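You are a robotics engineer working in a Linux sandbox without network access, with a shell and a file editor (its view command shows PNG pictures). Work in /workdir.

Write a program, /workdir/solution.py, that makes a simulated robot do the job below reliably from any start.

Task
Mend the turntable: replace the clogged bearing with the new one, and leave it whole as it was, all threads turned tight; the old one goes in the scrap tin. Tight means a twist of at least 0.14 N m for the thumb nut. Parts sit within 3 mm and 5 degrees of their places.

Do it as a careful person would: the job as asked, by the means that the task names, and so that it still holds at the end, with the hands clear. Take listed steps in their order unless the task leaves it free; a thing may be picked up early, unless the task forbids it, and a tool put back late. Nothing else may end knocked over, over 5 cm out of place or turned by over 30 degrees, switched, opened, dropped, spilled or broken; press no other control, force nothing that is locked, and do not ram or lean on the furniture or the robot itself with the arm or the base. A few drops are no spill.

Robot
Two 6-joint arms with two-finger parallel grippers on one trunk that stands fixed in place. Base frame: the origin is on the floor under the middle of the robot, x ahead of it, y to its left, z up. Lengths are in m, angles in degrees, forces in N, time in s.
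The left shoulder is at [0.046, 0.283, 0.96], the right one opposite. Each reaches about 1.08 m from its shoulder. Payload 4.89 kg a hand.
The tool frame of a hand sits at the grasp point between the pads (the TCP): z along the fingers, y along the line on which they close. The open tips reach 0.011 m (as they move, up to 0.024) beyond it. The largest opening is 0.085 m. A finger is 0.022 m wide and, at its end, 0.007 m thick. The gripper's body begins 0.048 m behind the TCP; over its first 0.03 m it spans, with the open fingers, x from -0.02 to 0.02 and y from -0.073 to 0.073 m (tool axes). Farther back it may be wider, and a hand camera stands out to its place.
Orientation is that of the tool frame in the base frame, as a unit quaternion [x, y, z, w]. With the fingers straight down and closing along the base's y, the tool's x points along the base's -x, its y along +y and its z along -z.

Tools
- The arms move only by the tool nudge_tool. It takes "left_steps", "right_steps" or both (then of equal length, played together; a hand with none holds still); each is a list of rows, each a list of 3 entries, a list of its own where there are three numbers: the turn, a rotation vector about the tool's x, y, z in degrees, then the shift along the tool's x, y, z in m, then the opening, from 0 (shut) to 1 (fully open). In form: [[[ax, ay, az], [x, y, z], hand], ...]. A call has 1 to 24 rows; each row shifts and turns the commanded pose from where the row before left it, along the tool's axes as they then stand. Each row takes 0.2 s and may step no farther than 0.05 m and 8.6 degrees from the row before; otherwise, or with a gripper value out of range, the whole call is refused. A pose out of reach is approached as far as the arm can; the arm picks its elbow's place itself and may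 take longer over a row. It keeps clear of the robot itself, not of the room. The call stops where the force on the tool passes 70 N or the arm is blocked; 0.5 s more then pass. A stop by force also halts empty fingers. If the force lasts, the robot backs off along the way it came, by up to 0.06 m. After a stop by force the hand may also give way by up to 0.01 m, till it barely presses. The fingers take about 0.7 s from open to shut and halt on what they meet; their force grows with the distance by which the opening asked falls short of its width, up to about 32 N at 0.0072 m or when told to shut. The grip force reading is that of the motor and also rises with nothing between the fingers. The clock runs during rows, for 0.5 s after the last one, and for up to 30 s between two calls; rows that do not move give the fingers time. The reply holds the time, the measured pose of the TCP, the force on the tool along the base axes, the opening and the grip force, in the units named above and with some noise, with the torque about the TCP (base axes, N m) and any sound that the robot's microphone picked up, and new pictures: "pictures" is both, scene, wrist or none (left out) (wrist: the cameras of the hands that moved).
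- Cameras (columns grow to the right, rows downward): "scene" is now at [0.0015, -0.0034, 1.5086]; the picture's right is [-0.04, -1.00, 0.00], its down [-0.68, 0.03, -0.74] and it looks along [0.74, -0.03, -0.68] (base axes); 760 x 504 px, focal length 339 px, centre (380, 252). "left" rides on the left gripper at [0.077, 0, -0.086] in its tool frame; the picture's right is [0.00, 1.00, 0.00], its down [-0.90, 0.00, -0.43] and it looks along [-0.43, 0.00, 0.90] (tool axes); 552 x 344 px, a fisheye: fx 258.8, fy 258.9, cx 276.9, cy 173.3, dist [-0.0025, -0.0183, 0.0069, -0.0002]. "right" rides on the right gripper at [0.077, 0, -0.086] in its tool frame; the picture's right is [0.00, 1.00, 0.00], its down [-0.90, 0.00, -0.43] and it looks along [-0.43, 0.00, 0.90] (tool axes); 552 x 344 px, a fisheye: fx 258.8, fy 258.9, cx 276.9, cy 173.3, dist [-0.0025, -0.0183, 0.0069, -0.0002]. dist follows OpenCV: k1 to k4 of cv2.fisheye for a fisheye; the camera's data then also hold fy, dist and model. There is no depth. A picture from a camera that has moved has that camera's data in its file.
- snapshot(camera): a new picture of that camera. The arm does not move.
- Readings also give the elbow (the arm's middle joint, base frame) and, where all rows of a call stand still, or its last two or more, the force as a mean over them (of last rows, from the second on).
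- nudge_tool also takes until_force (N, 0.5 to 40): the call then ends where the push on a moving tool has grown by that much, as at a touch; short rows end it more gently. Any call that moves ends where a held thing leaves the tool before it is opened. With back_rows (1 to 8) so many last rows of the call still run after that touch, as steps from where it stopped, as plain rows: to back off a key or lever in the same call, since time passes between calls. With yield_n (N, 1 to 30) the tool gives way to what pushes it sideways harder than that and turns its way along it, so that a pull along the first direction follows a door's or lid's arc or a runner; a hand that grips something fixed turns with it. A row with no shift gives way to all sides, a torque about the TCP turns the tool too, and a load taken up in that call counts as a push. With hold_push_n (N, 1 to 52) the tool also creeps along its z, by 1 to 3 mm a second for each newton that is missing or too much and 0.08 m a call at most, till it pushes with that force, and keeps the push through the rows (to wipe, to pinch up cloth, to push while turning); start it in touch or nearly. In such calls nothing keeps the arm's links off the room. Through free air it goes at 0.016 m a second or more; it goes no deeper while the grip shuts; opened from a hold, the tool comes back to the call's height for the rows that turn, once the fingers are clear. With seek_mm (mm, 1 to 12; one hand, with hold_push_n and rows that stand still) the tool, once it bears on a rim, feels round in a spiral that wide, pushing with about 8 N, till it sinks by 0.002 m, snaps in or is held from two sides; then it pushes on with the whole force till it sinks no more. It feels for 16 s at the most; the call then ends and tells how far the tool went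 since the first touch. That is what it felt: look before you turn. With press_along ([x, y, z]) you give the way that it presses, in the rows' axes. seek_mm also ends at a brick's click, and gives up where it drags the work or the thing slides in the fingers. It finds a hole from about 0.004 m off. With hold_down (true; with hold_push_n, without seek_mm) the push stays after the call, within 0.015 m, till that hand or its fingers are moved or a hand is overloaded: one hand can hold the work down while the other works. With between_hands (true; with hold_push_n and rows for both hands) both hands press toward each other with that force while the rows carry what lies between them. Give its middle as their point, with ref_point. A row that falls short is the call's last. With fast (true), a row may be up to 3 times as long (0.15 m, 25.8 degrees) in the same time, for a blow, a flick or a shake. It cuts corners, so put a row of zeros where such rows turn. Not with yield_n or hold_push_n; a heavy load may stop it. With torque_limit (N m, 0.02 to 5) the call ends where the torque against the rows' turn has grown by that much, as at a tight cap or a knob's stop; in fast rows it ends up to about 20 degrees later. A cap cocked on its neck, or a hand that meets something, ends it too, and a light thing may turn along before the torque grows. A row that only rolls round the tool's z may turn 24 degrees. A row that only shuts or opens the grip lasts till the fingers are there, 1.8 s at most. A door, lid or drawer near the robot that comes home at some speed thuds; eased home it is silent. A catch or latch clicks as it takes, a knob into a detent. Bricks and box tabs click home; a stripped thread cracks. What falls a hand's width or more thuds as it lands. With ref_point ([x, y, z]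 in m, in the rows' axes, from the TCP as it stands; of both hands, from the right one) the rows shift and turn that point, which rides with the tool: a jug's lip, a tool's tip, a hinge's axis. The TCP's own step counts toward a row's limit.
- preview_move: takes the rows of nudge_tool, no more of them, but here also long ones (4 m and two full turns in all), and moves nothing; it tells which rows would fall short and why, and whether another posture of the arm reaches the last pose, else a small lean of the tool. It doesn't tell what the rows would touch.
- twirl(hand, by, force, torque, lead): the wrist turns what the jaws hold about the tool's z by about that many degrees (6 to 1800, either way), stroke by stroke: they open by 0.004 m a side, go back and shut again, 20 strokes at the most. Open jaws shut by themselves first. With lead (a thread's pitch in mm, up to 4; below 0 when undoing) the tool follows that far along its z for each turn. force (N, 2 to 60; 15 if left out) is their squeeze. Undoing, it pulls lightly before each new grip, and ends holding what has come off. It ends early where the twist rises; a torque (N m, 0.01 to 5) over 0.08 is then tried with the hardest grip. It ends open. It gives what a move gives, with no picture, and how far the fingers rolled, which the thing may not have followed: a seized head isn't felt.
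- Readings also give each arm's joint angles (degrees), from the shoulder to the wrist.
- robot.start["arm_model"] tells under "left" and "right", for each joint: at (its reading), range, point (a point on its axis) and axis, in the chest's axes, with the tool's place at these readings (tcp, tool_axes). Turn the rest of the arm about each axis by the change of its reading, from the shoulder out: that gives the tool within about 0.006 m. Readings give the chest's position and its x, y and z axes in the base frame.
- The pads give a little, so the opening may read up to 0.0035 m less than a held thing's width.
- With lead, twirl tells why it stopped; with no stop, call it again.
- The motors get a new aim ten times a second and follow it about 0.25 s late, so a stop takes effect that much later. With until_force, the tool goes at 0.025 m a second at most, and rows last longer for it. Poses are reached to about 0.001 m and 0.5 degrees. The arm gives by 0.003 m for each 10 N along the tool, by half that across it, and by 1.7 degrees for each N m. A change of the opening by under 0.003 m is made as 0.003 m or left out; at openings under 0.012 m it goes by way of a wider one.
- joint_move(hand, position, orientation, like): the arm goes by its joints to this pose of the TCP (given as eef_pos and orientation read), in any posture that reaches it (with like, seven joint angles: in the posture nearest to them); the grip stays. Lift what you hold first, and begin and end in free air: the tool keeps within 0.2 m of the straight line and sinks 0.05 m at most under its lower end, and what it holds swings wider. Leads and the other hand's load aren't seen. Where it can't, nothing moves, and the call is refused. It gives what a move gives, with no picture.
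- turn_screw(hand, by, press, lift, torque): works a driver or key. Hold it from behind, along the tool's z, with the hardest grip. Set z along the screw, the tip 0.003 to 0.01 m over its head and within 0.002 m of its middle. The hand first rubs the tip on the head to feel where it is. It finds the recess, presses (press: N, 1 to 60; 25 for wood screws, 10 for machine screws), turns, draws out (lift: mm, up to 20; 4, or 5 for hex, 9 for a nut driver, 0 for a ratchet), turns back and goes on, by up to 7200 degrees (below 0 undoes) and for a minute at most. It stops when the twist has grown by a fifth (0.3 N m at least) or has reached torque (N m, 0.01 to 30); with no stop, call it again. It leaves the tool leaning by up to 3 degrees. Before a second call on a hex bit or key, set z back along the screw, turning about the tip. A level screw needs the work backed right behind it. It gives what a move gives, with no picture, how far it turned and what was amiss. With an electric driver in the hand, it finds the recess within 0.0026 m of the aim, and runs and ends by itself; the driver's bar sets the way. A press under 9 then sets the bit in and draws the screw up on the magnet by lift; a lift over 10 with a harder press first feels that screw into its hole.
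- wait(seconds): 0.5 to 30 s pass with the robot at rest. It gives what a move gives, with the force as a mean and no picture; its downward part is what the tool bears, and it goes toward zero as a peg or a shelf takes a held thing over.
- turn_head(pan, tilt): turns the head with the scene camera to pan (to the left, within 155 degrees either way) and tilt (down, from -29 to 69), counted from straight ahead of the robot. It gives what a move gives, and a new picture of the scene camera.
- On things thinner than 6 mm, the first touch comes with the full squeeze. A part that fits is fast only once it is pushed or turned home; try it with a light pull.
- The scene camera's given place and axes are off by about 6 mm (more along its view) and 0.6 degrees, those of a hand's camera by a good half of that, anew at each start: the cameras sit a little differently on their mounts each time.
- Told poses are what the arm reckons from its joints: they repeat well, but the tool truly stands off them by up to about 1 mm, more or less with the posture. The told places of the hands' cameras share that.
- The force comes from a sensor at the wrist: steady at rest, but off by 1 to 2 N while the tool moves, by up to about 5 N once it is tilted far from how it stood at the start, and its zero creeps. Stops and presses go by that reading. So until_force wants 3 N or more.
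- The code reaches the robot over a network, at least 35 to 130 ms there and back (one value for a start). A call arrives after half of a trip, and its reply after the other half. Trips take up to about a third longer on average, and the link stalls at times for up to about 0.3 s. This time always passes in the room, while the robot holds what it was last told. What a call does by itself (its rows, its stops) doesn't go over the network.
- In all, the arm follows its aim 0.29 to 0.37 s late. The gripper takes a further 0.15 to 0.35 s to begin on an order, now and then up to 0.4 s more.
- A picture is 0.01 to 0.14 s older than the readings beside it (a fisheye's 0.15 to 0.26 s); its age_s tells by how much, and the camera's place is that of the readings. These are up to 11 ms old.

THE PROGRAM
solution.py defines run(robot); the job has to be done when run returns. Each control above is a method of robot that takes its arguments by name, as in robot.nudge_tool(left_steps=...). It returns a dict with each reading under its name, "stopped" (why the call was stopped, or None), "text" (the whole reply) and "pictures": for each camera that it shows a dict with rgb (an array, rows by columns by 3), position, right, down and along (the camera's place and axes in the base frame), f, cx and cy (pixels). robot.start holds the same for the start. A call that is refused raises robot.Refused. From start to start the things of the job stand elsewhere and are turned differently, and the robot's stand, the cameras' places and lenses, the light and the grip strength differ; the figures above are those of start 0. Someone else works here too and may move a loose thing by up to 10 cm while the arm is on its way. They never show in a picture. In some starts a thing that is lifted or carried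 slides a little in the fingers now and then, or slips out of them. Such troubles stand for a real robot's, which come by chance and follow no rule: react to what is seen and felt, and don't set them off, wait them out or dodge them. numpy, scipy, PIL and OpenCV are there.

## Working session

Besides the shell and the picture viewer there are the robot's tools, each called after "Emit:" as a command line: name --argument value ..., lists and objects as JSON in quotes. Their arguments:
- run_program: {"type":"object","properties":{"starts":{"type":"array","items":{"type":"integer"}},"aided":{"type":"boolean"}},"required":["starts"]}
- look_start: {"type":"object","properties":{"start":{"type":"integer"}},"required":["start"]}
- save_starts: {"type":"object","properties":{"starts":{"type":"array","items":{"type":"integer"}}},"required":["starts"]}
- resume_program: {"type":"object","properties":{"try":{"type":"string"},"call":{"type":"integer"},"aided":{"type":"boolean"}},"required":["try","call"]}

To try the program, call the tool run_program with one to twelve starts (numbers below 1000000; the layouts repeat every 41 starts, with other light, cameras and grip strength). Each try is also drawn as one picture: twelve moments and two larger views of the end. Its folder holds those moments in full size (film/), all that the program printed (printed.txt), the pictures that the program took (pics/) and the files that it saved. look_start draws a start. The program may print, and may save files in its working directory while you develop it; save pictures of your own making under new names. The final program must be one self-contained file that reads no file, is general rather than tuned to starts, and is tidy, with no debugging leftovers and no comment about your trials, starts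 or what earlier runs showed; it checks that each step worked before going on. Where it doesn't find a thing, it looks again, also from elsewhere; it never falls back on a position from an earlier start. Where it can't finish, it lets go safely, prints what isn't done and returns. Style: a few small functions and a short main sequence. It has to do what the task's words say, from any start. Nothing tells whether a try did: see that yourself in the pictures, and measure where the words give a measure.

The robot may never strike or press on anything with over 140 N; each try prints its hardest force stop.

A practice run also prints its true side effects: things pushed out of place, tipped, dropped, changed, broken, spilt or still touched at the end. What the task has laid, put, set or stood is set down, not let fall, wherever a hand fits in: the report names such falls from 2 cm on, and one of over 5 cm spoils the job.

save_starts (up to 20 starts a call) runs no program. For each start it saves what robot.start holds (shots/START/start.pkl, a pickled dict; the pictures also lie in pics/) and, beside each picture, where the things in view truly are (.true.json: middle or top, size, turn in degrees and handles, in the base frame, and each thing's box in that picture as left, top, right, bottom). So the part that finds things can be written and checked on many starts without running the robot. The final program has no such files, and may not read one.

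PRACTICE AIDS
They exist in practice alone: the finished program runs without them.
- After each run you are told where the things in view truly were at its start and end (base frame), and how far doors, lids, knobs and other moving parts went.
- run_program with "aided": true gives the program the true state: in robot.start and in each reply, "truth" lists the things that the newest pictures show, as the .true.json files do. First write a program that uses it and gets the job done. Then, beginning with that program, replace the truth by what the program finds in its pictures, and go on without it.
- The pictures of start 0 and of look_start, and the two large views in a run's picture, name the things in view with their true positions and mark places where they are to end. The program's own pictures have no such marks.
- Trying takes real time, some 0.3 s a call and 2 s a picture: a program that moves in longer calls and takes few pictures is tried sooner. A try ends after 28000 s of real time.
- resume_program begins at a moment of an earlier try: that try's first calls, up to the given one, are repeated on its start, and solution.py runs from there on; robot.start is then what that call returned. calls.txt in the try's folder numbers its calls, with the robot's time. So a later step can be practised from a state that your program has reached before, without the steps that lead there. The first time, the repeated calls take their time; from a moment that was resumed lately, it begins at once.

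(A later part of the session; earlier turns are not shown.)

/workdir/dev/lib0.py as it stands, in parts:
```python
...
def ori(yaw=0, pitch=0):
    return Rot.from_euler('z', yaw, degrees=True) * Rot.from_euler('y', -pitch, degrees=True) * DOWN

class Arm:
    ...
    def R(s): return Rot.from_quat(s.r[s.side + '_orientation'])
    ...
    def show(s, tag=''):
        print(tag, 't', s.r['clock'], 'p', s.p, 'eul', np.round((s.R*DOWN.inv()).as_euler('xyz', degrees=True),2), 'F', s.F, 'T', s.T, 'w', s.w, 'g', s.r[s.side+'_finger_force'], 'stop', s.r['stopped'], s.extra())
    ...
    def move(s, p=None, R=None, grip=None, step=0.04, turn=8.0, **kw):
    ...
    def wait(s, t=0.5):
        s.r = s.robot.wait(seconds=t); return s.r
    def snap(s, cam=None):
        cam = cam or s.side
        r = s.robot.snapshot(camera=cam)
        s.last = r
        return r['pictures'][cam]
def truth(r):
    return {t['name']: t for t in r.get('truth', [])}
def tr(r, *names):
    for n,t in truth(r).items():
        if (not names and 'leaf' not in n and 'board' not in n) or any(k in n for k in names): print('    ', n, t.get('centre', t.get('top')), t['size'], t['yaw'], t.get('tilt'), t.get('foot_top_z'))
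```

Emit:
run_program --starts '[0,1]' --aided true

```text
start 0: the program ran to its end; ended at 141 s after 101 calls; force stops 0; side effects: none; picture: runs/006_start0/film.png
truly, at the start (base frame, m): new bearing middle [0.735, 0.195, 0.756], turned -139.0 degrees; ringed plate middle [0.815, 0.0, 0.81], turned -90.0 degrees; cork chuck middle [0.815, 0.0, 0.822], turned -90.0 degrees; thumb nut middle [0.815, 0.0, 0.851], turned -90.0 degrees; scrap tin top [0.835, -0.24, 0.754], turned -90.0 degrees
truly, at the end (base frame, m): new bearing middle [0.735, 0.195, 0.756], turned -139.0 degrees; ringed plate middle [0.71, -0.136, 0.78], turned -89.0 degrees; cork chuck middle [0.685, 0.0, 0.769], turned -90.0 degrees; thumb nut middle [0.675, 0.089, 0.757], turned -176.0 degrees; scrap tin top [0.835, -0.24, 0.754], turned -90.0 degrees; turntable foot middle [0.807, -0.009, 0.802], turned -89.0 degrees; repair ware board middle [0.795, 0.0, 0.745], turned -90.0 degrees; scrap tin middle [0.835, -0.24, 0.762], turned -90.0 degrees; turntable leaflet middle [1.116, -0.047, 0.873], turned -86.0 degrees
0.132, 0.132, 0.104] -90.0 0 [0.75, 0.854]
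put t 110.4 p [ 0.6845 -0.0001  0.7838] eul [ -0.38   0.15 -24.6 ] F [ 0.8 -0.7  1.2] T [0.08 0.11 0.  ] w 0.0559 g 31.3 stop stopped in row 5 (left hand): the force on the tool changed by as much as was asked; the commanded pose now lies on the row's line, as far along as the tool got []
     cork chuck [0.685, 0.0, 0.769] [0.07, 0.07, 0.039] -90.0 0 [0.75, 0.789]
plate t 119.7 p [ 0.8153 -0.0002  0.8278] eul [ -0.3    0.29 -24.6 ] F [ 0.18 -0.25  0.  ] T [0.01 0.   0.01] w 0.0395 g 31.7 stop None []
lifted t 122.4 p [ 0.8158 -0.0002  0.899 ] eul [ -0.41   0.26 -24.6 ] F [ 0.65 -0.42 -5.14] T [ 0.04  0.04 -0.01] w 0.0395 g 31.5 stop None []
     ringed plate [0.815, 0.0, 0.881] [0.14, 0.14, 0.03] -90.0 0 [0.866, 0.896]
     turntable foot [0.815, 0.0, 0.802] [0.132, 0.132, 0.104] -90.0 0 [0.75, 0.854]
put t 126.4 p [ 0.7098 -0.1356  0.7954] eul [ -0.41   0.26 -24.6 ] F [-0.2 -0.9 -1.2] T [ 0.14 -0.03  0.01] w 0.0395 g 31.8 stop stopped in row 2 (left hand): the force on the tool changed by as much as was asked; the commanded pose now lies on the row's line, as far along as the tool got []
     ringed plate [0.71, -0.136, 0.78] [0.14, 0.14, 0.03] -89.0 0 [0.765, 0.795]
     new bearing [0.735, 0.195, 0.756] [0.042, 0.042, 0.012] -139.0 0 [0.75, 0.762]
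     ringed plate [0.71, -0.136, 0.78] [0.14, 0.14, 0.03] -89.0 0 [0.765, 0.795]
     cork chuck [0.685, 0.0, 0.769] [0.07, 0.07, 0.039] -90.0 0 [0.75, 0.789]
     thumb nut [0.675, 0.089, 0.757] [0.032, 0.032, 0.014] -176.0 0 [0.75, 0.764]
     scrap tin [0.835, -0.24, 0.762] [0.11, 0.09, 0.024] -90.0 0 [0.75, 0.774]
     turntable foot [0.807, -0.009, 0.802] [0.132, 0.132, 0.104] -89.0 0 [0.75, 0.854]
palm t 139.9 p [0.8156 0.0003 0.8059] eul [ -0.06  -0.25 -25.07] F [ 0.  -0.3  0.6] T [0.08 0.05 0.02] w 0.0684 g 0.0 stop stopped in row 7 (left hand): the force on the tool changed by as much as was asked; the commanded pose now lies on the row's line, as far along as the tool got []
     new bearing [0.735, 0.195, 0.756] [0.042, 0.042, 0.012] -139.0 0 [0.75, 0.762]
     ringed plate [0.71, -0.136, 0.78] [0.14, 0.14, 0.03] -89.0 0 [0.765, 0.795]
     cork chuck [0.685, 0.0, 0.769] [0.07, 0.07, 0.039] -90.0 0 [0.75, 0.789]
     thumb nut [0.675, 0.089, 0.757] [0.032, 0.032, 0.014] -176.0 0 [0.75, 0.764]
     scrap tin [0.835, -0.24, 0.762] [0.11, 0.09, 0.024] -90.0 0 [0.75, 0.774]
     turntable foot [0.807, -0.009, 0.802] [0.132, 0.132, 0.104] -89.0 0 [0.75, 0.854]

start 1: the program ran to its end; ended at 145 s after 101 calls; force stops 0; side effects: none; picture: runs/006_start1/film.png
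truly, at the start (base frame, m): new bearing middle [0.893, 0.27, 0.756], turned 137.0 degrees; ringed plate middle [0.865, 0.1, 0.81], turned -90.0 degrees; cork chuck middle [0.865, 0.1, 0.822], turned -90.0 degrees; thumb nut middle [0.865, 0.1, 0.851], turned -90.0 degrees; scrap tin top [0.885, -0.14, 0.754], turned -90.0 degrees; scrap tin middle [0.885, -0.14, 0.762], turned -90.0 degrees; turntable foot middle [0.865, 0.1, 0.802], turned -90.0 degrees; repair ware board middle [0.845, 0.1, 0.745], turned -90.0 degrees
truly, at the end (base frame, m): new bearing middle [0.893, 0.27, 0.756], turned 137.0 degrees; dust cover middle [0.865, 0.1, 0.788], turned -90.0 degrees; ringed plate middle [0.76, -0.035, 0.765], turned -90.0 degrees; cork chuck middle [0.736, 0.101, 0.769], turned -90.0 degrees; thumb nut middle [0.725, 0.19, 0.757], turned 171.0 degrees; scrap tin top [0.885, -0.14, 0.754], turned -90.0 degrees; turntable foot middle [0.865, 0.1, 0.802], turned -90.0 degrees; repair ware board middle [0.845, 0.1, 0.745], turned -90.0 degrees; scrap tin middle [0.885, -0.14, 0.762], turned -90.0 degrees; turntable leaflet middle [1.169, 0.031, 0.873], turned -94.0 degrees
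559 g 36.5 stop stopped in row 6 (left hand): the force on the tool changed by as much as was asked; the commanded pose now lies on the row's line, as far along as the tool got []
     cork chuck [0.736, 0.101, 0.769] [0.07, 0.07, 0.039] -90.0 0 [0.75, 0.789]
plate t 122.0 p [0.8649 0.0993 0.8282] eul [  0.     0.   -24.71] F [ 0.7   1.49 -0.67] T [-0.14  0.12  0.  ] w 0.0396 g 37.0 stop None []
lifted t 124.8 p [0.8646 0.0994 0.9001] eul [  0.     0.   -24.71] F [ 1.14  1.17 -4.71] T [-0.16  0.2   0.  ] w 0.0396 g 36.7 stop None []
     ringed plate [0.865, 0.099, 0.882] [0.14, 0.14, 0.03] -90.0 0 [0.867, 0.897]
     turntable foot [0.865, 0.1, 0.802] [0.132, 0.132, 0.104] -90.0 0 [0.75, 0.854]
put t 129.6 p [ 0.7597 -0.0355  0.7834] eul [  0.     0.   -24.71] F [-0.3  1.1 -3.3] T [-0.11 -0.1   0.02] w 0.0396 g 37.1 stop stopped in row 6 (left hand): the force on the tool changed by as much as was asked; the commanded pose now lies on the row's line, as far along as the tool got []
     ringed plate [0.76, -0.035, 0.765] [0.14, 0.14, 0.03] -90.0 0 [0.75, 0.78]
     new bearing [0.893, 0.27, 0.756] [0.042, 0.042, 0.012] 137.0 0 [0.75, 0.762]
     dust cover [0.865, 0.1, 0.788] [0.052, 0.052, 0.013] -90.0 0 [0.782, 0.795]
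     ringed plate [0.76, -0.035, 0.765] [0.14, 0.14, 0.03] -90.0 0 [0.75, 0.78]
     cork chuck [0.736, 0.101, 0.769] [0.07, 0.07, 0.039] -90.0 0 [0.75, 0.789]
     thumb nut [0.725, 0.19, 0.757] [0.032, 0.032, 0.014] 171.0 0 [0.75, 0.764]
     scrap tin [0.885, -0.14, 0.762] [0.11, 0.09, 0.024] -90.0 0 [0.75, 0.774]
     turntable foot [0.865, 0.1, 0.802] [0.132, 0.132, 0.104] -90.0 0 [0.75, 0.854]
palm t 143.6 p [0.8653 0.1001 0.8061] eul [  0.     0.   -25.18] F [-0.1  0.8  0.5] T [-0.08  0.05  0.01] w 0.0683 g 0.1 stop stopped in row 7 (left hand): the force on the tool changed by as much as was asked; the commanded pose now lies on the row's line, as far along as the tool got []
     new bearing [0.893, 0.27, 0.756] [0.042, 0.042, 0.012] 137.0 0 [0.75, 0.762]
     dust cover [0.865, 0.1, 0.788] [0.052, 0.052, 0.013] -90.0 0 [0.782, 0.795]
     ringed plate [0.76, -0.035, 0.765] [0.14, 0.14, 0.03] -90.0 0 [0.75, 0.78]
     cork chuck [0.736, 0.101, 0.769] [0.07, 0.07, 0.039] -90.0 0 [0.75, 0.789]
     thumb nut [0.725, 0.19, 0.757] [0.032, 0.032, 0.014] 171.0 0 [0.75, 0.764]
     scrap tin [0.885, -0.14, 0.762] [0.11, 0.09, 0.024] -90.0 0 [0.75, 0.774]
     turntable foot [0.865, 0.1, 0.802] [0.132, 0.132, 0.104] -90.0 0 [0.75, 0.854]
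```

```bash
cd /workdir; ls runs; cat runs/006*/printed.txt | cut -c1-220
```

```text
002_start1
003_start0
004_start0
005_start0
006_start0
006_start1
[20.2, 58.5, 0.0, 35.9, 94.5, 89.9, -74.9]
[20.2, 58.3, 0.0, 36.4, 94.9, 90.0, -160.1]
 t 17.0 p [ 0.8146 -0.0003  0.8716] eul [ -0.     0.23 179.77] F [-0.3 -0.4 -0.9] T [ 0.07 -0.05 -0.01] w 0.0424 g 0.1 stop None []
shut t 18.3 p [0.8146 0.0001 0.8717] eul [ -0.12   0.23 179.77] F [-0.09  0.67 -0.86] T [ 0.11 -0.03  0.01] w 0.032 g 32.2 stop None []
turned t 21.8 p [0.8147 0.0003 0.8728] eul [ -0.15   0.07 139.76] F [ 0.4 -0.1 -0.7] T [ 0.11 -0.01 -0.02] w 0.032 g 31.6 stop None []
     thumb nut [0.815, 0.0, 0.852] [0.032, 0.032, 0.014] -130.0 0 [0.845, 0.859]
     turntable foot [0.815, 0.0, 0.802] [0.132, 0.132, 0.104] -90.0 0 [0.75, 0.854]
shut t 28.8 p [0.8152 0.0004 0.873 ] eul [ -0.11  -0.   179.89] F [ 0.1   1.08 -0.25] T [ 0.11 -0.05 -0.01] w 0.0312 g 32.1 stop None []
turned t 32.2 p [ 0.815  -0.0002  0.8741] eul [  0.04  -0.11 140.12] F [ 0.5 -0.5 -1.1] T [ 0.18  0.03 -0.02] w 0.0312 g 31.7 stop None []
shut t 39.2 p [0.8146 0.0001 0.874 ] eul [   0.     -0.11 -180.  ] F [-0.09  0.99 -0.25] T [ 0.09 -0.05  0.  ] w 0.0317 g 31.8 stop None []
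turned t 42.7 p [0.8148 0.0001 0.8753] eul [  0.08  -0.22 140.12] F [ 0.2 -0.5 -0.8] T [ 0.1   0.01 -0.03] w 0.0317 g 31.8 stop None []
shut t 48.9 p [0.8152 0.0002 0.8758] eul [   0.11    0.11 -180.  ] F [ 0.08  0.12 -0.82] T [ 0.14 -0.06  0.03] w 0.032 g 31.6 stop None []
turned t 52.4 p [ 0.815  -0.0001  0.8767] eul [  0.     0.   139.87] F [ 0.5  0.  -0.6] T [ 0.1   0.03 -0.03] w 0.032 g 31.8 stop None []
     thumb nut [0.815, 0.0, 0.855] [0.032, 0.032, 0.014] 109.0 0 [0.848, 0.862]
     turntable foot [0.815, 0.0, 0.802] [0.132, 0.132, 0.104] -90.0 0 [0.75, 0.854]
shut t 58.9 p [0.8152 0.0001 0.8767] eul [ -0.11  -0.   179.89] F [ 0.42  0.25 -0.28] T [ 0.21 -0.02  0.  ] w 0.0312 g 32.0 stop None []
turned t 62.4 p [ 0.8152 -0.0003  0.8777] eul [ -0.11  -0.04 140.12] F [ 1.  -0.1 -0.8] T [ 0.13  0.07 -0.02] w 0.0312 g 32.2 stop None []
shut t 69.2 p [ 0.8149 -0.0001  0.8785] eul [  -0.23   -0.11 -179.89] F [0.49 1.28 0.43] T [0.08 0.09 0.  ] w 0.0317 g 32.0 stop None []
turned t 72.7 p [ 0.8149 -0.0003  0.8799] eul [ -0.44   0.2  139.65] F [ 0.1 -0.9 -0.1] T [ 0.28 -0.09 -0.03] w 0.0317 g 31.6 stop None []
pull t 74.1 p [ 0.8149 -0.0003  0.8798] eul [ -0.55   0.16 139.61] F [-0.3 -0.4 -1.3] T [0.1  0.02 0.  ] w 0.0317 g 32.1 stop stopped in row 5 (left hand): the force on the tool changed by as much as was asked; the comma
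     thumb nut [0.815, 0.0, 0.857] [0.032, 0.032, 0.014] 28.0 0 [0.85, 0.864]
shut t 81.1 p [0.8154 0.0002 0.8778] eul [   0.    0. -180.] F [ 0.23 -0.44 -0.55] T [0.07 0.02 0.  ] w 0.032 g 31.4 stop None []
turned t 84.6 p [0.8152 0.0001 0.8789] eul [  0.     0.   139.87] F [-0.3 -0.2 -1.1] T [ 0.01 -0.05  0.  ] w 0.032 g 31.9 stop None []
pull t 86.5 p [0.8152 0.     0.8839] eul [  0.     0.   139.76] F [ 0.5 -0.5 -0.8] T [ 0.08  0.06 -0.01] w 0.032 g 32.2 stop None []
     thumb nut [0.815, 0.0, 0.863] [0.032, 0.032, 0.014] -12.0 0 [0.856, 0.87]
     thumb nut [0.816, -0.001, 0.874] [0.032, 0.032, 0.014] -176.0 1 [0.867, 0.881]
put t 95.0 p [0.674  0.0891 0.7778] eul [ -0.41   0.26 -24.6 ] F [ 0.9 -0.7  0.1] T [0.08 0.1  0.01] w 0.032 g 31.5 stop stopped in row 5 (left hand): the force on the tool changed by as much as was asked; the commanded 
     thumb nut [0.675, 0.089, 0.757] [0.032, 0.032, 0.014] -176.0 0 [0.75, 0.764]
chuck t 104.2 p [ 0.8147 -0.0005  0.8363] eul [ -0.16   0.2  -24.6 ] F [-0.32 -0.57  1.63] T [ 0.15 -0.12  0.01] w 0.0559 g 31.4 stop None []
lifted t 105.9 p [ 0.8148 -0.0005  0.8999] eul [ -0.38   0.15 -24.6 ] F [-0.1 -0.8 -0.7] T [ 0.13 -0.02 -0.01] w 0.0559 g 31.3 stop None []
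     ringed plate [0.815, 0.0, 0.81] [0.14, 0.14, 0.03] -90.0 0 [0.795, 0.825]
     cork chuck [0.815, -0.001, 0.886] [0.07, 0.07, 0.039] -90.0 0 [0.866, 0.906]
     turntable foot [0.815, 0.0, 0.802] [0.132, 0.132, 0.104] -90.0 0 [0.75, 0.854]
put t 110.4 p [ 0.6845 -0.0001  0.7838] eul [ -0.38   0.15 -24.6 ] F [ 0.8 -0.7  1.2] T [0.08 0.11 0.  ] w 0.0559 g 31.3 stop stopped in row 5 (left hand): the force on the tool changed by as much as was asked; the comma
     cork chuck [0.685, 0.0, 0.769] [0.07, 0.07, 0.039] -90.0 0 [0.75, 0.789]
plate t 119.7 p [ 0.8153 -0.0002  0.8278] eul [ -0.3    0.29 -24.6 ] F [ 0.18 -0.25  0.  ] T [0.01 0.   0.01] w 0.0395 g 31.7 stop None []
lifted t 122.4 p [ 0.8158 -0.0002  0.899 ] eul [ -0.41   0.26 -24.6 ] F [ 0.65 -0.42 -5.14] T [ 0.04  0.04 -0.01] w 0.0395 g 31.5 stop None []
     ringed plate [0.815, 0.0, 0.881] [0.14, 0.14, 0.03] -90.0 0 [0.866, 0.896]
     turntable foot [0.815, 0.0, 0.802] [0.132, 0.132, 0.104] -90.0 0 [0.75, 0.854]
put t 126.4 p [ 0.7098 -0.1356  0.7954] eul [ -0.41   0.26 -24.6 ] F [-0.2 -0.9 -1.2] T [ 0.14 -0.03  0.01] w 0.0395 g 31.8 stop stopped in row 2 (left hand): the force on the tool changed by as much as was asked; the co
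     ringed plate [0.71, -0.136, 0.78] [0.14, 0.14, 0.03] -89.0 0 [0.765, 0.795]
     new bearing [0.735, 0.195, 0.756] [0.042, 0.042, 0.012] -139.0 0 [0.75, 0.762]
     ringed plate [0.71, -0.136, 0.78] [0.14, 0.14, 0.03] -89.0 0 [0.765, 0.795]
     cork chuck [0.685, 0.0, 0.769] [0.07, 0.07, 0.039] -90.0 0 [0.75, 0.789]
     thumb nut [0.675, 0.089, 0.757] [0.032, 0.032, 0.014] -176.0 0 [0.75, 0.764]
     scrap tin [0.835, -0.24, 0.762] [0.11, 0.09, 0.024] -90.0 0 [0.75, 0.774]
     turntable foot [0.807, -0.009, 0.802] [0.132, 0.132, 0.104] -89.0 0 [0.75, 0.854]
palm t 139.9 p [0.8156 0.0003 0.8059] eul [ -0.06  -0.25 -25.07] F [ 0.  -0.3  0.6] T [0.08 0.05 0.02] w 0.0684 g 0.0 stop stopped in row 7 (left hand): the force on the tool changed by as much as was asked; the commande
     new bearing [0.735, 0.195, 0.756] [0.042, 0.042, 0.012] -139.0 0 [0.75, 0.762]
     ringed plate [0.71, -0.136, 0.78] [0.14, 0.14, 0.03] -89.0 0 [0.765, 0.795]
     cork chuck [0.685, 0.0, 0.769] [0.07, 0.07, 0.039] -90.0 0 [0.75, 0.789]
     thumb nut [0.675, 0.089, 0.757] [0.032, 0.032, 0.014] -176.0 0 [0.75, 0.764]
     scrap tin [0.835, -0.24, 0.762] [0.11, 0.09, 0.024] -90.0 0 [0.75, 0.774]
     turntable foot [0.807, -0.009, 0.802] [0.132, 0.132, 0.104] -89.0 0 [0.75, 0.854]
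[12.8, 59.4, 0.0, 34.2, 93.3, 90.0, -82.2]
[12.9, 59.3, 0.0, 34.4, 93.5, 90.2, -159.8]
 t 17.2 p [0.8648 0.0997 0.8712] eul [  -0.1     0.24 -172.66] F [ 0.   1.3 -1. ] T [-0.18  0.03  0.  ] w 0.0423 g 0.0 stop None []
shut t 19.2 p [0.8648 0.1    0.8714] eul [  -0.1     0.24 -172.55] F [ 0.16  1.37 -0.73] T [-0.13  0.04  0.03] w 0.0315 g 37.2 stop None []
turned t 22.7 p [0.8648 0.1    0.8725] eul [ -0.03   0.11 147.26] F [ 0.7  1.5 -1.1] T [-0.18  0.1  -0.04] w 0.0313 g 36.5 stop None []
     thumb nut [0.865, 0.1, 0.852] [0.032, 0.032, 0.014] -136.0 0 [0.845, 0.859]
     turntable foot [0.865, 0.1, 0.802] [0.132, 0.132, 0.104] -90.0 0 [0.75, 0.854]
shut t 29.6 p [0.8651 0.0999 0.8727] eul [  -0.24   -0.1  -172.89] F [-0.27  2.21 -0.57] T [-0.14 -0.04  0.02] w 0.0315 g 36.7 stop None []
turned t 33.1 p [0.8649 0.1    0.8738] eul [ -0.19  -0.17 147.23] F [ 0.2  1.  -0.3] T [-0.07 -0.02 -0.04] w 0.0315 g 36.4 stop None []
shut t 39.6 p [0.8649 0.1001 0.874 ] eul [  -0.24   -0.21 -173.  ] F [-0.02  1.77 -1.37] T [-0.07  0.06  0.01] w 0.032 g 36.2 stop None []
turned t 43.1 p [0.8648 0.0999 0.8751] eul [ -0.08  -0.14 147.12] F [ 0.6  0.5 -0.8] T [-0.02  0.08 -0.03] w 0.032 g 36.7 stop None []
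shut t 50.2 p [0.8649 0.1    0.8754] eul [  -0.01   -0.11 -172.89] F [0.04 2.94 0.25] T [-0.2  -0.03  0.01] w 0.0313 g 36.9 stop None []
turned t 53.7 p [0.865  0.0998 0.8766] eul [ -0.11  -0.03 147.37] F [ 0.4  0.4 -0.9] T [-0.02  0.   -0.03] w 0.0308 g 37.1 stop None []
     thumb nut [0.865, 0.1, 0.855] [0.032, 0.032, 0.014] 103.0 0 [0.848, 0.862]
     turntable foot [0.865, 0.1, 0.802] [0.132, 0.132, 0.104] -90.0 0 [0.75, 0.854]
shut t 60.2 p [0.8648 0.0999 0.8766] eul [   0.1    -0.24 -172.78] F [ 0.34  1.45 -0.44] T [-0.14  0.06  0.04] w 0.0315 g 37.1 stop None []
turned t 63.8 p [0.865  0.1    0.8776] eul [  0.07  -0.22 147.01] F [ 0.5  0.9 -0.1] T [-0.11  0.05 -0.03] w 0.0315 g 36.8 stop None []
shut t 70.6 p [0.8649 0.0999 0.8778] eul [  -0.12   -0.11 -172.66] F [-0.22  1.72 -0.4 ] T [-0.13 -0.01 -0.01] w 0.032 g 36.7 stop None []
turned t 74.2 p [0.8646 0.1001 0.8789] eul [  0.03  -0.11 147.01] F [ 0.   0.7 -3.4] T [-0.09  0.   -0.04] w 0.032 g 37.3 stop None []
pull t 75.7 p [0.8646 0.1001 0.8789] eul [  0.03  -0.11 147.12] F [-0.5  0.9 -3.1] T [-0.1   0.04 -0.01] w 0.032 g 36.6 stop stopped in row 5 (left hand): the force on the tool changed by as much as was asked; the comman
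     thumb nut [0.865, 0.1, 0.857] [0.032, 0.032, 0.014] 23.0 0 [0.85, 0.864]
shut t 83.8 p [0.8649 0.1002 0.8781] eul [   0.1    -0.24 -172.78] F [ 0.01  1.87 -0.14] T [-0.14  0.04 -0.01] w 0.0308 g 36.8 stop None []
turned t 87.3 p [0.865  0.1001 0.8791] eul [  0.17  -0.19 147.12] F [ 0.3  1.7 -1. ] T [-0.22  0.06  0.01] w 0.0308 g 37.3 stop None []
pull t 89.2 p [0.8656 0.1001 0.8838] eul [  0.17  -0.19 147.12] F [ 0.1  0.7 -1. ] T [-0.07  0.03  0.02] w 0.0308 g 36.5 stop None []
     thumb nut [0.866, 0.1, 0.863] [0.032, 0.032, 0.014] -17.0 0 [0.856, 0.87]
     thumb nut [0.865, 0.1, 0.874] [0.032, 0.032, 0.014] 171.0 0 [0.867, 0.881]
put t 98.0 p [0.7247 0.1898 0.7779] eul [ -0.11  -0.02 -24.71] F [0.6 1.  0.4] T [-0.13  0.05 -0.01] w 0.0308 g 37.7 stop stopped in row 4 (left hand): the force on the tool changed by as much as was asked; the commanded
     thumb nut [0.725, 0.19, 0.757] [0.032, 0.032, 0.014] 171.0 0 [0.75, 0.764]
chuck t 107.0 p [0.865  0.0996 0.8368] eul [ -0.11  -0.02 -24.71] F [ 0.65  0.53 -0.19] T [-0.05  0.09  0.  ] w 0.0559 g 36.8 stop None []
lifted t 108.7 p [0.8653 0.0997 0.9002] eul [ -0.11  -0.02 -24.71] F [ 0.   1.1 -1.4] T [-0.17  0.04  0.  ] w 0.0559 g 36.5 stop None []
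     ringed plate [0.865, 0.1, 0.81] [0.14, 0.14, 0.03] -90.0 0 [0.795, 0.825]
     cork chuck [0.865, 0.1, 0.886] [0.07, 0.07, 0.039] -90.0 0 [0.866, 0.906]
     turntable foot [0.865, 0.1, 0.802] [0.132, 0.132, 0.104] -90.0 0 [0.75, 0.854]
put t 113.3 p [0.7358 0.1006 0.7837] eul [  0.     0.   -24.71] F [-0.4  1.  -0.6] T [-0.15 -0.08  0.02] w 0.0559 g 36.5 stop stopped in row 6 (left hand): the force on the tool changed by as much as was asked; the comma
     cork chuck [0.736, 0.101, 0.769] [0.07, 0.07, 0.039] -90.0 0 [0.75, 0.789]
plate t 122.0 p [0.8649 0.0993 0.8282] eul [  0.     0.   -24.71] F [ 0.7   1.49 -0.67] T [-0.14  0.12  0.  ] w 0.0396 g 37.0 stop None []
lifted t 124.8 p [0.8646 0.0994 0.9001] eul [  0.     0.   -24.71] F [ 1.14  1.17 -4.71] T [-0.16  0.2   0.  ] w 0.0396 g 36.7 stop None []
     ringed plate [0.865, 0.099, 0.882] [0.14, 0.14, 0.03] -90.0 0 [0.867, 0.897]
     turntable foot [0.865, 0.1, 0.802] [0.132, 0.132, 0.104] -90.0 0 [0.75, 0.854]
put t 129.6 p [ 0.7597 -0.0355  0.7834] eul [  0.     0.   -24.71] F [-0.3  1.1 -3.3] T [-0.11 -0.1   0.02] w 0.0396 g 37.1 stop stopped in row 6 (left hand): the force on the tool changed by as much as was asked; the co
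     ringed plate [0.76, -0.035, 0.765] [0.14, 0.14, 0.03] -90.0 0 [0.75, 0.78]
     new bearing [0.893, 0.27, 0.756] [0.042, 0.042, 0.012] 137.0 0 [0.75, 0.762]
     dust cover [0.865, 0.1, 0.788] [0.052, 0.052, 0.013] -90.0 0 [0.782, 0.795]
     ringed plate [0.76, -0.035, 0.765] [0.14, 0.14, 0.03] -90.0 0 [0.75, 0.78]
     cork chuck [0.736, 0.101, 0.769] [0.07, 0.07, 0.039] -90.0 0 [0.75, 0.789]
     thumb nut [0.725, 0.19, 0.757] [0.032, 0.032, 0.014] 171.0 0 [0.75, 0.764]
     scrap tin [0.885, -0.14, 0.762] [0.11, 0.09, 0.024] -90.0 0 [0.75, 0.774]
     turntable foot [0.865, 0.1, 0.802] [0.132, 0.132, 0.104] -90.0 0 [0.75, 0.854]
palm t 143.6 p [0.8653 0.1001 0.8061] eul [  0.     0.   -25.18] F [-0.1  0.8  0.5] T [-0.08  0.05  0.01] w 0.0683 g 0.1 stop stopped in row 7 (left hand): the force on the tool changed by as much as was asked; the comma
     new bearing [0.893, 0.27, 0.756] [0.042, 0.042, 0.012] 137.0 0 [0.75, 0.762]
     dust cover [0.865, 0.1, 0.788] [0.052, 0.052, 0.013] -90.0 0 [0.782, 0.795]
     ringed plate [0.76, -0.035, 0.765] [0.14, 0.14, 0.03] -90.0 0 [0.75, 0.78]
     cork chuck [0.736, 0.101, 0.769] [0.07, 0.07, 0.039] -90.0 0 [0.75, 0.789]
     thumb nut [0.725, 0.19, 0.757] [0.032, 0.032, 0.014] 171.0 0 [0.75, 0.764]
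     scrap tin [0.885, -0.14, 0.762] [0.11, 0.09, 0.024] -90.0 0 [0.75, 0.774]
     turntable foot [0.865, 0.1, 0.802] [0.132, 0.132, 0.104] -90.0 0 [0.75, 0.854]
```

```bash
cd /workdir; cat > dev/logm.py <<'E'
import sys,pickle,cv2,numpy as np
# logm.py run cols scale idx...
L=pickle.load(open(sys.argv[1]+'/log.pkl','rb'))
if len(sys.argv)==2:
    print([(i,e['tag']) for i,e in enumerate(L)]); sys.exit()
cols,sc=int(sys.argv[2]),float(sys.argv[3]); ims=[]
for i in map(int,sys.argv[4:]):
    im=L[i]['pic']['rgb'][::-1,::-1,::-1]
    if im.shape[0]==344: im=im[:,76:-76]
    im=cv2.resize(im,None,fx=sc,fy=sc,interpolation=cv2.INTER_CUBIC)
    cv2.putText(im,f"{i} {L[i]['tag']}",(5,18),0,0.6,(0,255,255),2); ims.append(im)
while len(ims)%cols: ims.append(np.zeros_like(ims[0]))
cv2.imwrite('/tmp/a.png',np.vstack([np.hstack(ims[i:i+cols]) for i in range(0,len(ims),cols)]))
E
python3 dev/logm.py runs/006_start0; python3 dev/logm.py runs/006_start0 3 1.4 10 14 15 18 20 21 22 23 24 25 26 27; cp /tmp/a.png /tmp/b.png;  python3 dev/logm.py runs/006_start1 3 1.4 20 21 22 23 24 25
```

```text
[(0, 'over'), (1, 'cal'), (2, 'cal'), (3, 'cal'), (4, 'cal'), (5, 'cal'), (6, 'nut'), (7, 'nut'), (8, 'nut'), (9, 'nut'), (10, 'held nut'), (11, 'put'), (12, 'parked'), (13, 'chuck'), (14, 'chuck'), (15, 'held chuck'), (16, 'put'), (17, 'parked'), (18, 'plate'), (19, 'plate'), (20, 'held plate'), (21, 'put'), (22, 'parked'), (23, 'spacer'), (24, 'spacer'), (25, 'spacer'), (26, 'spacer')]Traceback (most recent call last):
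  File "/workdir/dev/logm.py", line 8, in <module>
    im=L[i]['pic']['rgb'][::-1,::-1,::-1]
       ~^^^
IndexError: list index out of range
```

View /tmp/b.png

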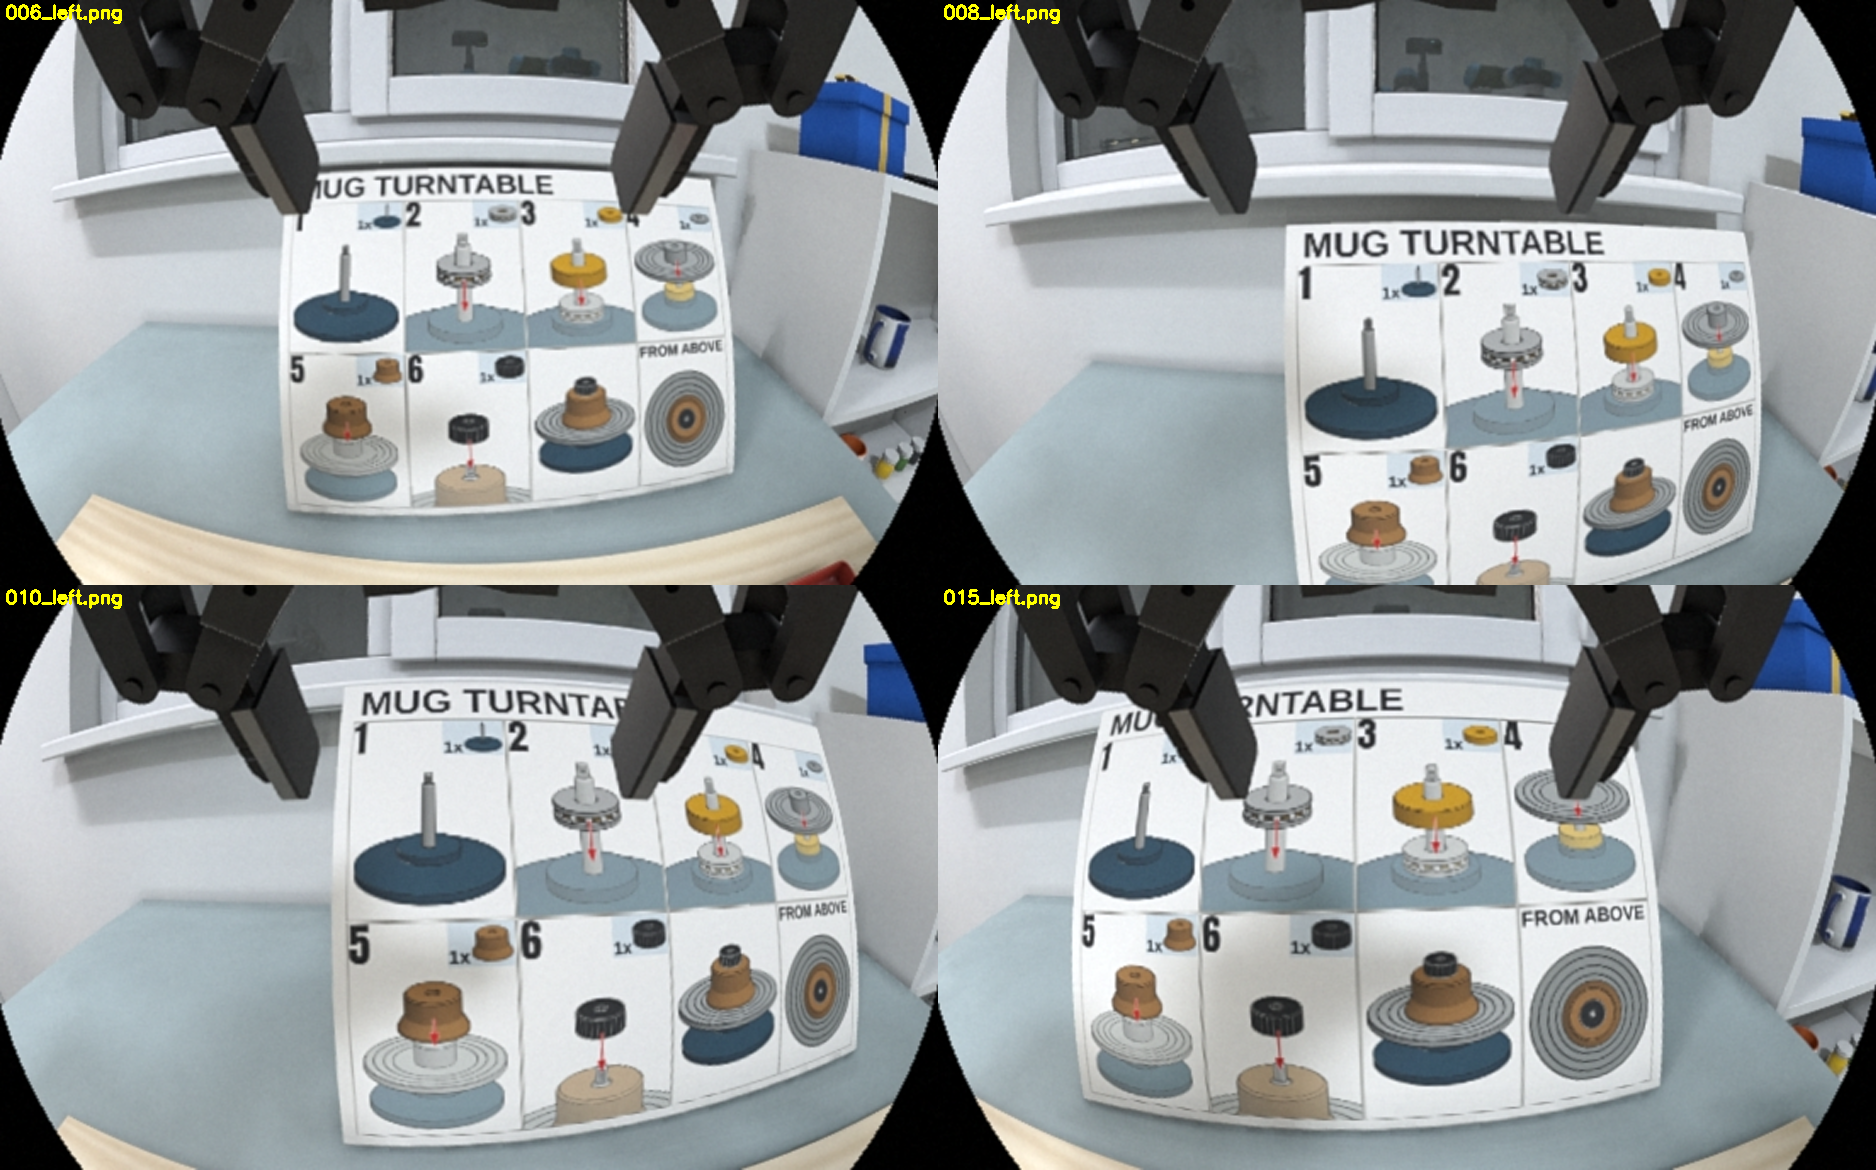

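View /workdir/runs/006_start0/film.png

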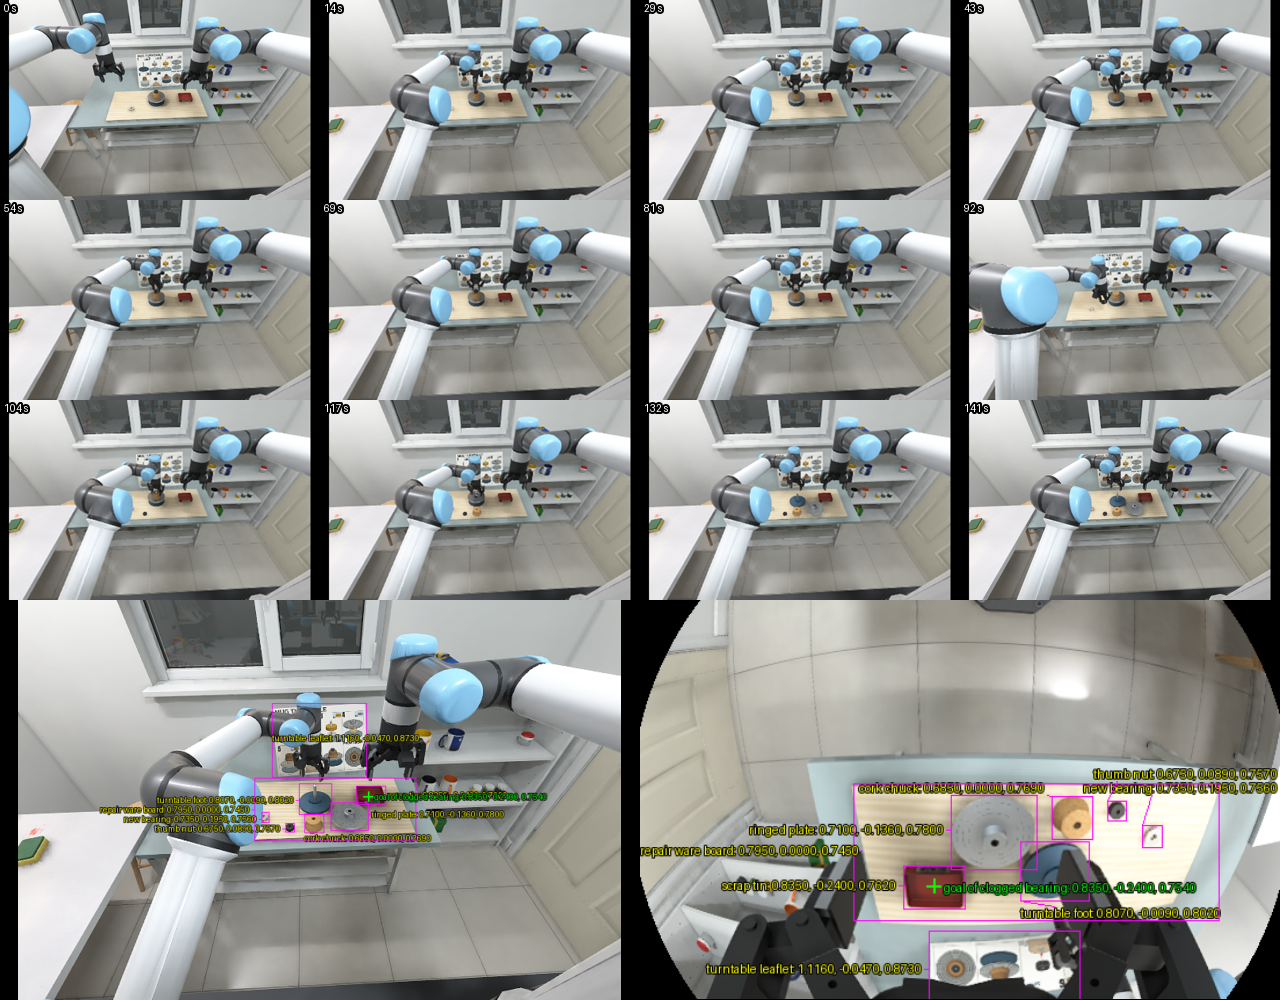

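```bash
cd /workdir; python3 - <<'E'
import pickle,cv2,numpy as np
rows=[]
for s in (0,1):
    L=pickle.load(open(f'runs/006_start{s}/log.pkl','rb'))
    ims=[]
    for i in (18,20,22,23,25):
        im=L[i]['pic']['rgb'][::-1,::-1,::-1][:,96:-96].copy()
        cv2.putText(im,f"{s}:{i} {L[i]['tag']}",(5,18),0,0.5,(0,255,255),1); ims.append(im)
    rows.append(np.hstack(ims))
cv2.imwrite('/tmp/a.png',np.vstack(rows))
E
```

```text
(no output)
```

View /tmp/a.png

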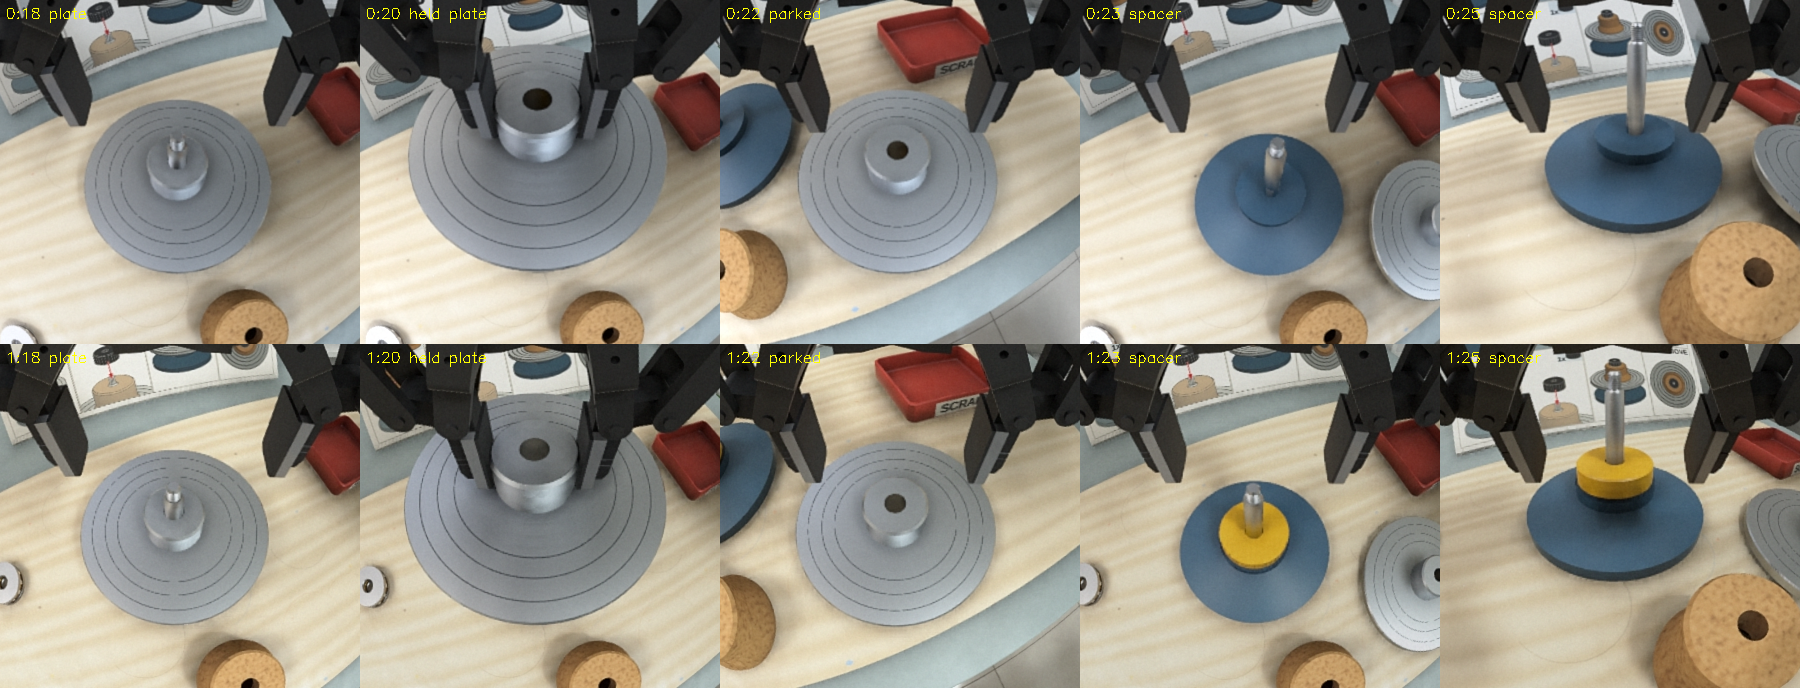

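```bash
cd /workdir; grep -n " 11[6-9]\.\| 12[0-9]\." runs/006_start0/calls.txt; cat >> dev/lib0.py <<'E'
LOG=[]
def look(A, tag, *names):
    pic = A.snap()
    LOG.append(dict(tag=tag, side=A.side, pic=pic, p=A.p, q=A.R.as_quat(), w=A.w, truth=truth(A.last), j=A.r[A.side+'_joint angles']))
    pickle.dump(LOG, open('log.pkl','wb'))
    if names: print(tag); tr(A.last, *names)
def tip(w):
    return np.interp(w,[0.009,0.031,0.0424,0.0593,0.0853],[0.0239,0.0231,0.0218,0.0188,0.0106])
def roll(A, deg, dz, **kw):
    n=int(np.ceil(abs(deg)/23.9))
    return A.rows([[[0,0,deg/n],[0,0,dz/n],A.grip]]*n, **kw)
E
cat dev/lib0.py > solution.py; cat >> solution.py <<'E'
def run(robot):
    c = np.array([0.815,0.0])
    P = lambda dx,dy,z: np.array([c[0]+dx,c[1]+dy,z])
    L = Arm(robot, 'left'); Rr = Arm(robot, 'right'); L.grip=0
    N=('plate','cover','clog')
    Rr.move(P(-0.1,-0.15,0.92), ori(55,60)); Rr.move(P(-0.06,-0.09,0.85)); Rr.show(); look(Rr,'side',*N)
    L.wait(); L.show('before')
    L.move(P(0,0,0.828+0.01), step=0.002); L.wait(); L.show('10'); look(Rr,'10',*N)
    L.move(P(0,0,0.828+0.04), step=0.01); L.wait(); L.show('40'); look(Rr,'40',*N)
    for t in (5,10,20):
        L.wait(t); L.show('w'); look(Rr,'wait',*N)
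    roll(L,70,0); roll(L,-70,0); look(Rr,'rolled',*N)
    L.rows([[[0,0,0],[0,0,0.015],0],[[0,0,0],[0,0,-0.015],0]]*4); L.show('shake'); look(Rr,'shaken',*N)
E
```

```text
76:76 117.5 s nudge_tool
77:77 117.5 s snapshot
78:78 119.7 s nudge_tool
79:79 121.3 s nudge_tool
80:80 122.4 s wait
81:81 122.4 s snapshot
82:82 124.1 s nudge_tool
83:83 125.4 s nudge_tool
84:84 126.4 s nudge_tool
85:85 127.7 s nudge_tool
86:86 127.8 s snapshot
87:87 128.9 s nudge_tool
88:88 128.9 s snapshot
```

Emit:
resume_program --try "runs/006_start0" --call 78 --aided true

```text
start 0: the program ran to its end; ended at 172 s after 21 calls; force stops 0; side effects: chuck head is still touched; picture: runs/007_start0/film.png
truly, at the start (base frame, m): new bearing middle [0.735, 0.195, 0.756], turned -139.0 degrees; ringed plate middle [0.815, 0.0, 0.81], turned -90.0 degrees; cork chuck middle [0.815, 0.0, 0.822], turned -90.0 degrees; thumb nut middle [0.815, 0.0, 0.851], turned -90.0 degrees; scrap tin top [0.835, -0.24, 0.754], turned -90.0 degrees
truly, at the end (base frame, m): new bearing middle [0.735, 0.195, 0.756], turned -139.0 degrees; dust cover middle [0.814, 0.0, 0.828], turned -90.0 degrees; ringed plate middle [0.814, 0.0, 0.85], turned -90.0 degrees; cork chuck middle [0.685, 0.0, 0.769], turned -90.0 degrees; thumb nut middle [0.675, 0.089, 0.757], turned -176.0 degrees; clogged bearing middle [0.816, 0.0, 0.786], turned -90.0 degrees; scrap tin top [0.835, -0.24, 0.754], turned -90.0 degrees; turntable foot middle [0.815, 0.0, 0.802], turned -90.0 degrees; repair ware board middle [0.795, 0.0, 0.745], turned -90.0 degrees; scrap tin middle [0.835, -0.24, 0.762], turned -90.0 degrees; turntable leaflet middle [1.116, -0.047, 0.873], turned -86.0 degrees
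-0.45 -5.9 ] T [ 0.05  0.02 -0.01] w 0.0395 g 31.6 stop None []
10
     dust cover [0.815, 0.0, 0.798] [0.052, 0.052, 0.013] -90.0 0 [0.792, 0.805]
     ringed plate [0.815, 0.0, 0.82] [0.14, 0.14, 0.03] -90.0 0 [0.804, 0.835]
     clogged bearing [0.815, 0.0, 0.796] [0.042, 0.042, 0.012] -90.0 0 [0.79, 0.802]
40 t 130.1 p [ 0.815 -0.     0.868] eul [ -0.41   0.26 -24.6 ] F [ 0.31 -0.62 -4.52] T [ 0.06  0.05 -0.01] w 0.0395 g 31.8 stop None []
40
     dust cover [0.815, 0.0, 0.829] [0.052, 0.052, 0.013] -90.0 0 [0.822, 0.835]
     ringed plate [0.815, 0.0, 0.85] [0.14, 0.14, 0.03] -90.0 0 [0.835, 0.865]
     clogged bearing [0.816, 0.0, 0.786] [0.042, 0.042, 0.012] -90.0 0 [0.78, 0.792]
w t 135.7 p [ 0.8149 -0.      0.8681] eul [ -0.41   0.26 -24.6 ] F [ 0.3  -0.64 -4.53] T [ 0.09  0.   -0.01] w 0.0395 g 32.0 stop None []
wait
     dust cover [0.815, 0.0, 0.829] [0.052, 0.052, 0.013] -90.0 0 [0.822, 0.835]
     ringed plate [0.815, 0.0, 0.85] [0.14, 0.14, 0.03] -90.0 0 [0.835, 0.865]
     clogged bearing [0.816, 0.0, 0.786] [0.042, 0.042, 0.012] -90.0 0 [0.78, 0.792]
w t 146.3 p [ 0.8149 -0.      0.8681] eul [ -0.41   0.26 -24.6 ] F [ 0.35 -0.7  -4.53] T [ 0.15  0.01 -0.01] w 0.0395 g 32.1 stop None []
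wait
     dust cover [0.815, 0.0, 0.829] [0.052, 0.052, 0.013] -90.0 0 [0.822, 0.835]
     ringed plate [0.815, 0.0, 0.85] [0.14, 0.14, 0.03] -90.0 0 [0.835, 0.865]
     clogged bearing [0.816, 0.0, 0.786] [0.042, 0.042, 0.012] -90.0 0 [0.78, 0.792]
w t 166.9 p [ 0.815  -0.      0.8681] eul [ -0.41   0.26 -24.6 ] F [ 0.38 -0.76 -4.5 ] T [ 0.07  0.03 -0.01] w 0.0395 g 31.6 stop None []
wait
     dust cover [0.815, 0.0, 0.829] [0.052, 0.052, 0.013] -90.0 0 [0.822, 0.835]
     ringed plate [0.815, 0.0, 0.85] [0.14, 0.14, 0.03] -90.0 0 [0.835, 0.865]
     clogged bearing [0.816, 0.0, 0.786] [0.042, 0.042, 0.012] -90.0 0 [0.78, 0.792]
rolled
     dust cover [0.815, 0.0, 0.829] [0.052, 0.052, 0.013] -90.0 0 [0.822, 0.835]
     ringed plate [0.815, 0.0, 0.85] [0.14, 0.14, 0.03] -90.0 0 [0.834, 0.866]
     clogged bearing [0.816, 0.0, 0.786] [0.042, 0.042, 0.012] -90.0 0 [0.78, 0.792]
shake t 172.0 p [ 0.8149 -0.      0.8676] eul [ -0.75   0.19 -24.96] F [ 0.7 -0.6 -4.5] T [0.1  0.05 0.  ] w 0.0395 g 32.0 stop None []
shaken
     dust cover [0.814, 0.0, 0.828] [0.052, 0.052, 0.013] -90.0 0 [0.822, 0.835]
     ringed plate [0.814, 0.0, 0.85] [0.14, 0.14, 0.03] -90.0 0 [0.834, 0.865]
     clogged bearing [0.816, 0.0, 0.786] [0.042, 0.042, 0.012] -90.0 0 [0.78, 0.792]
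```

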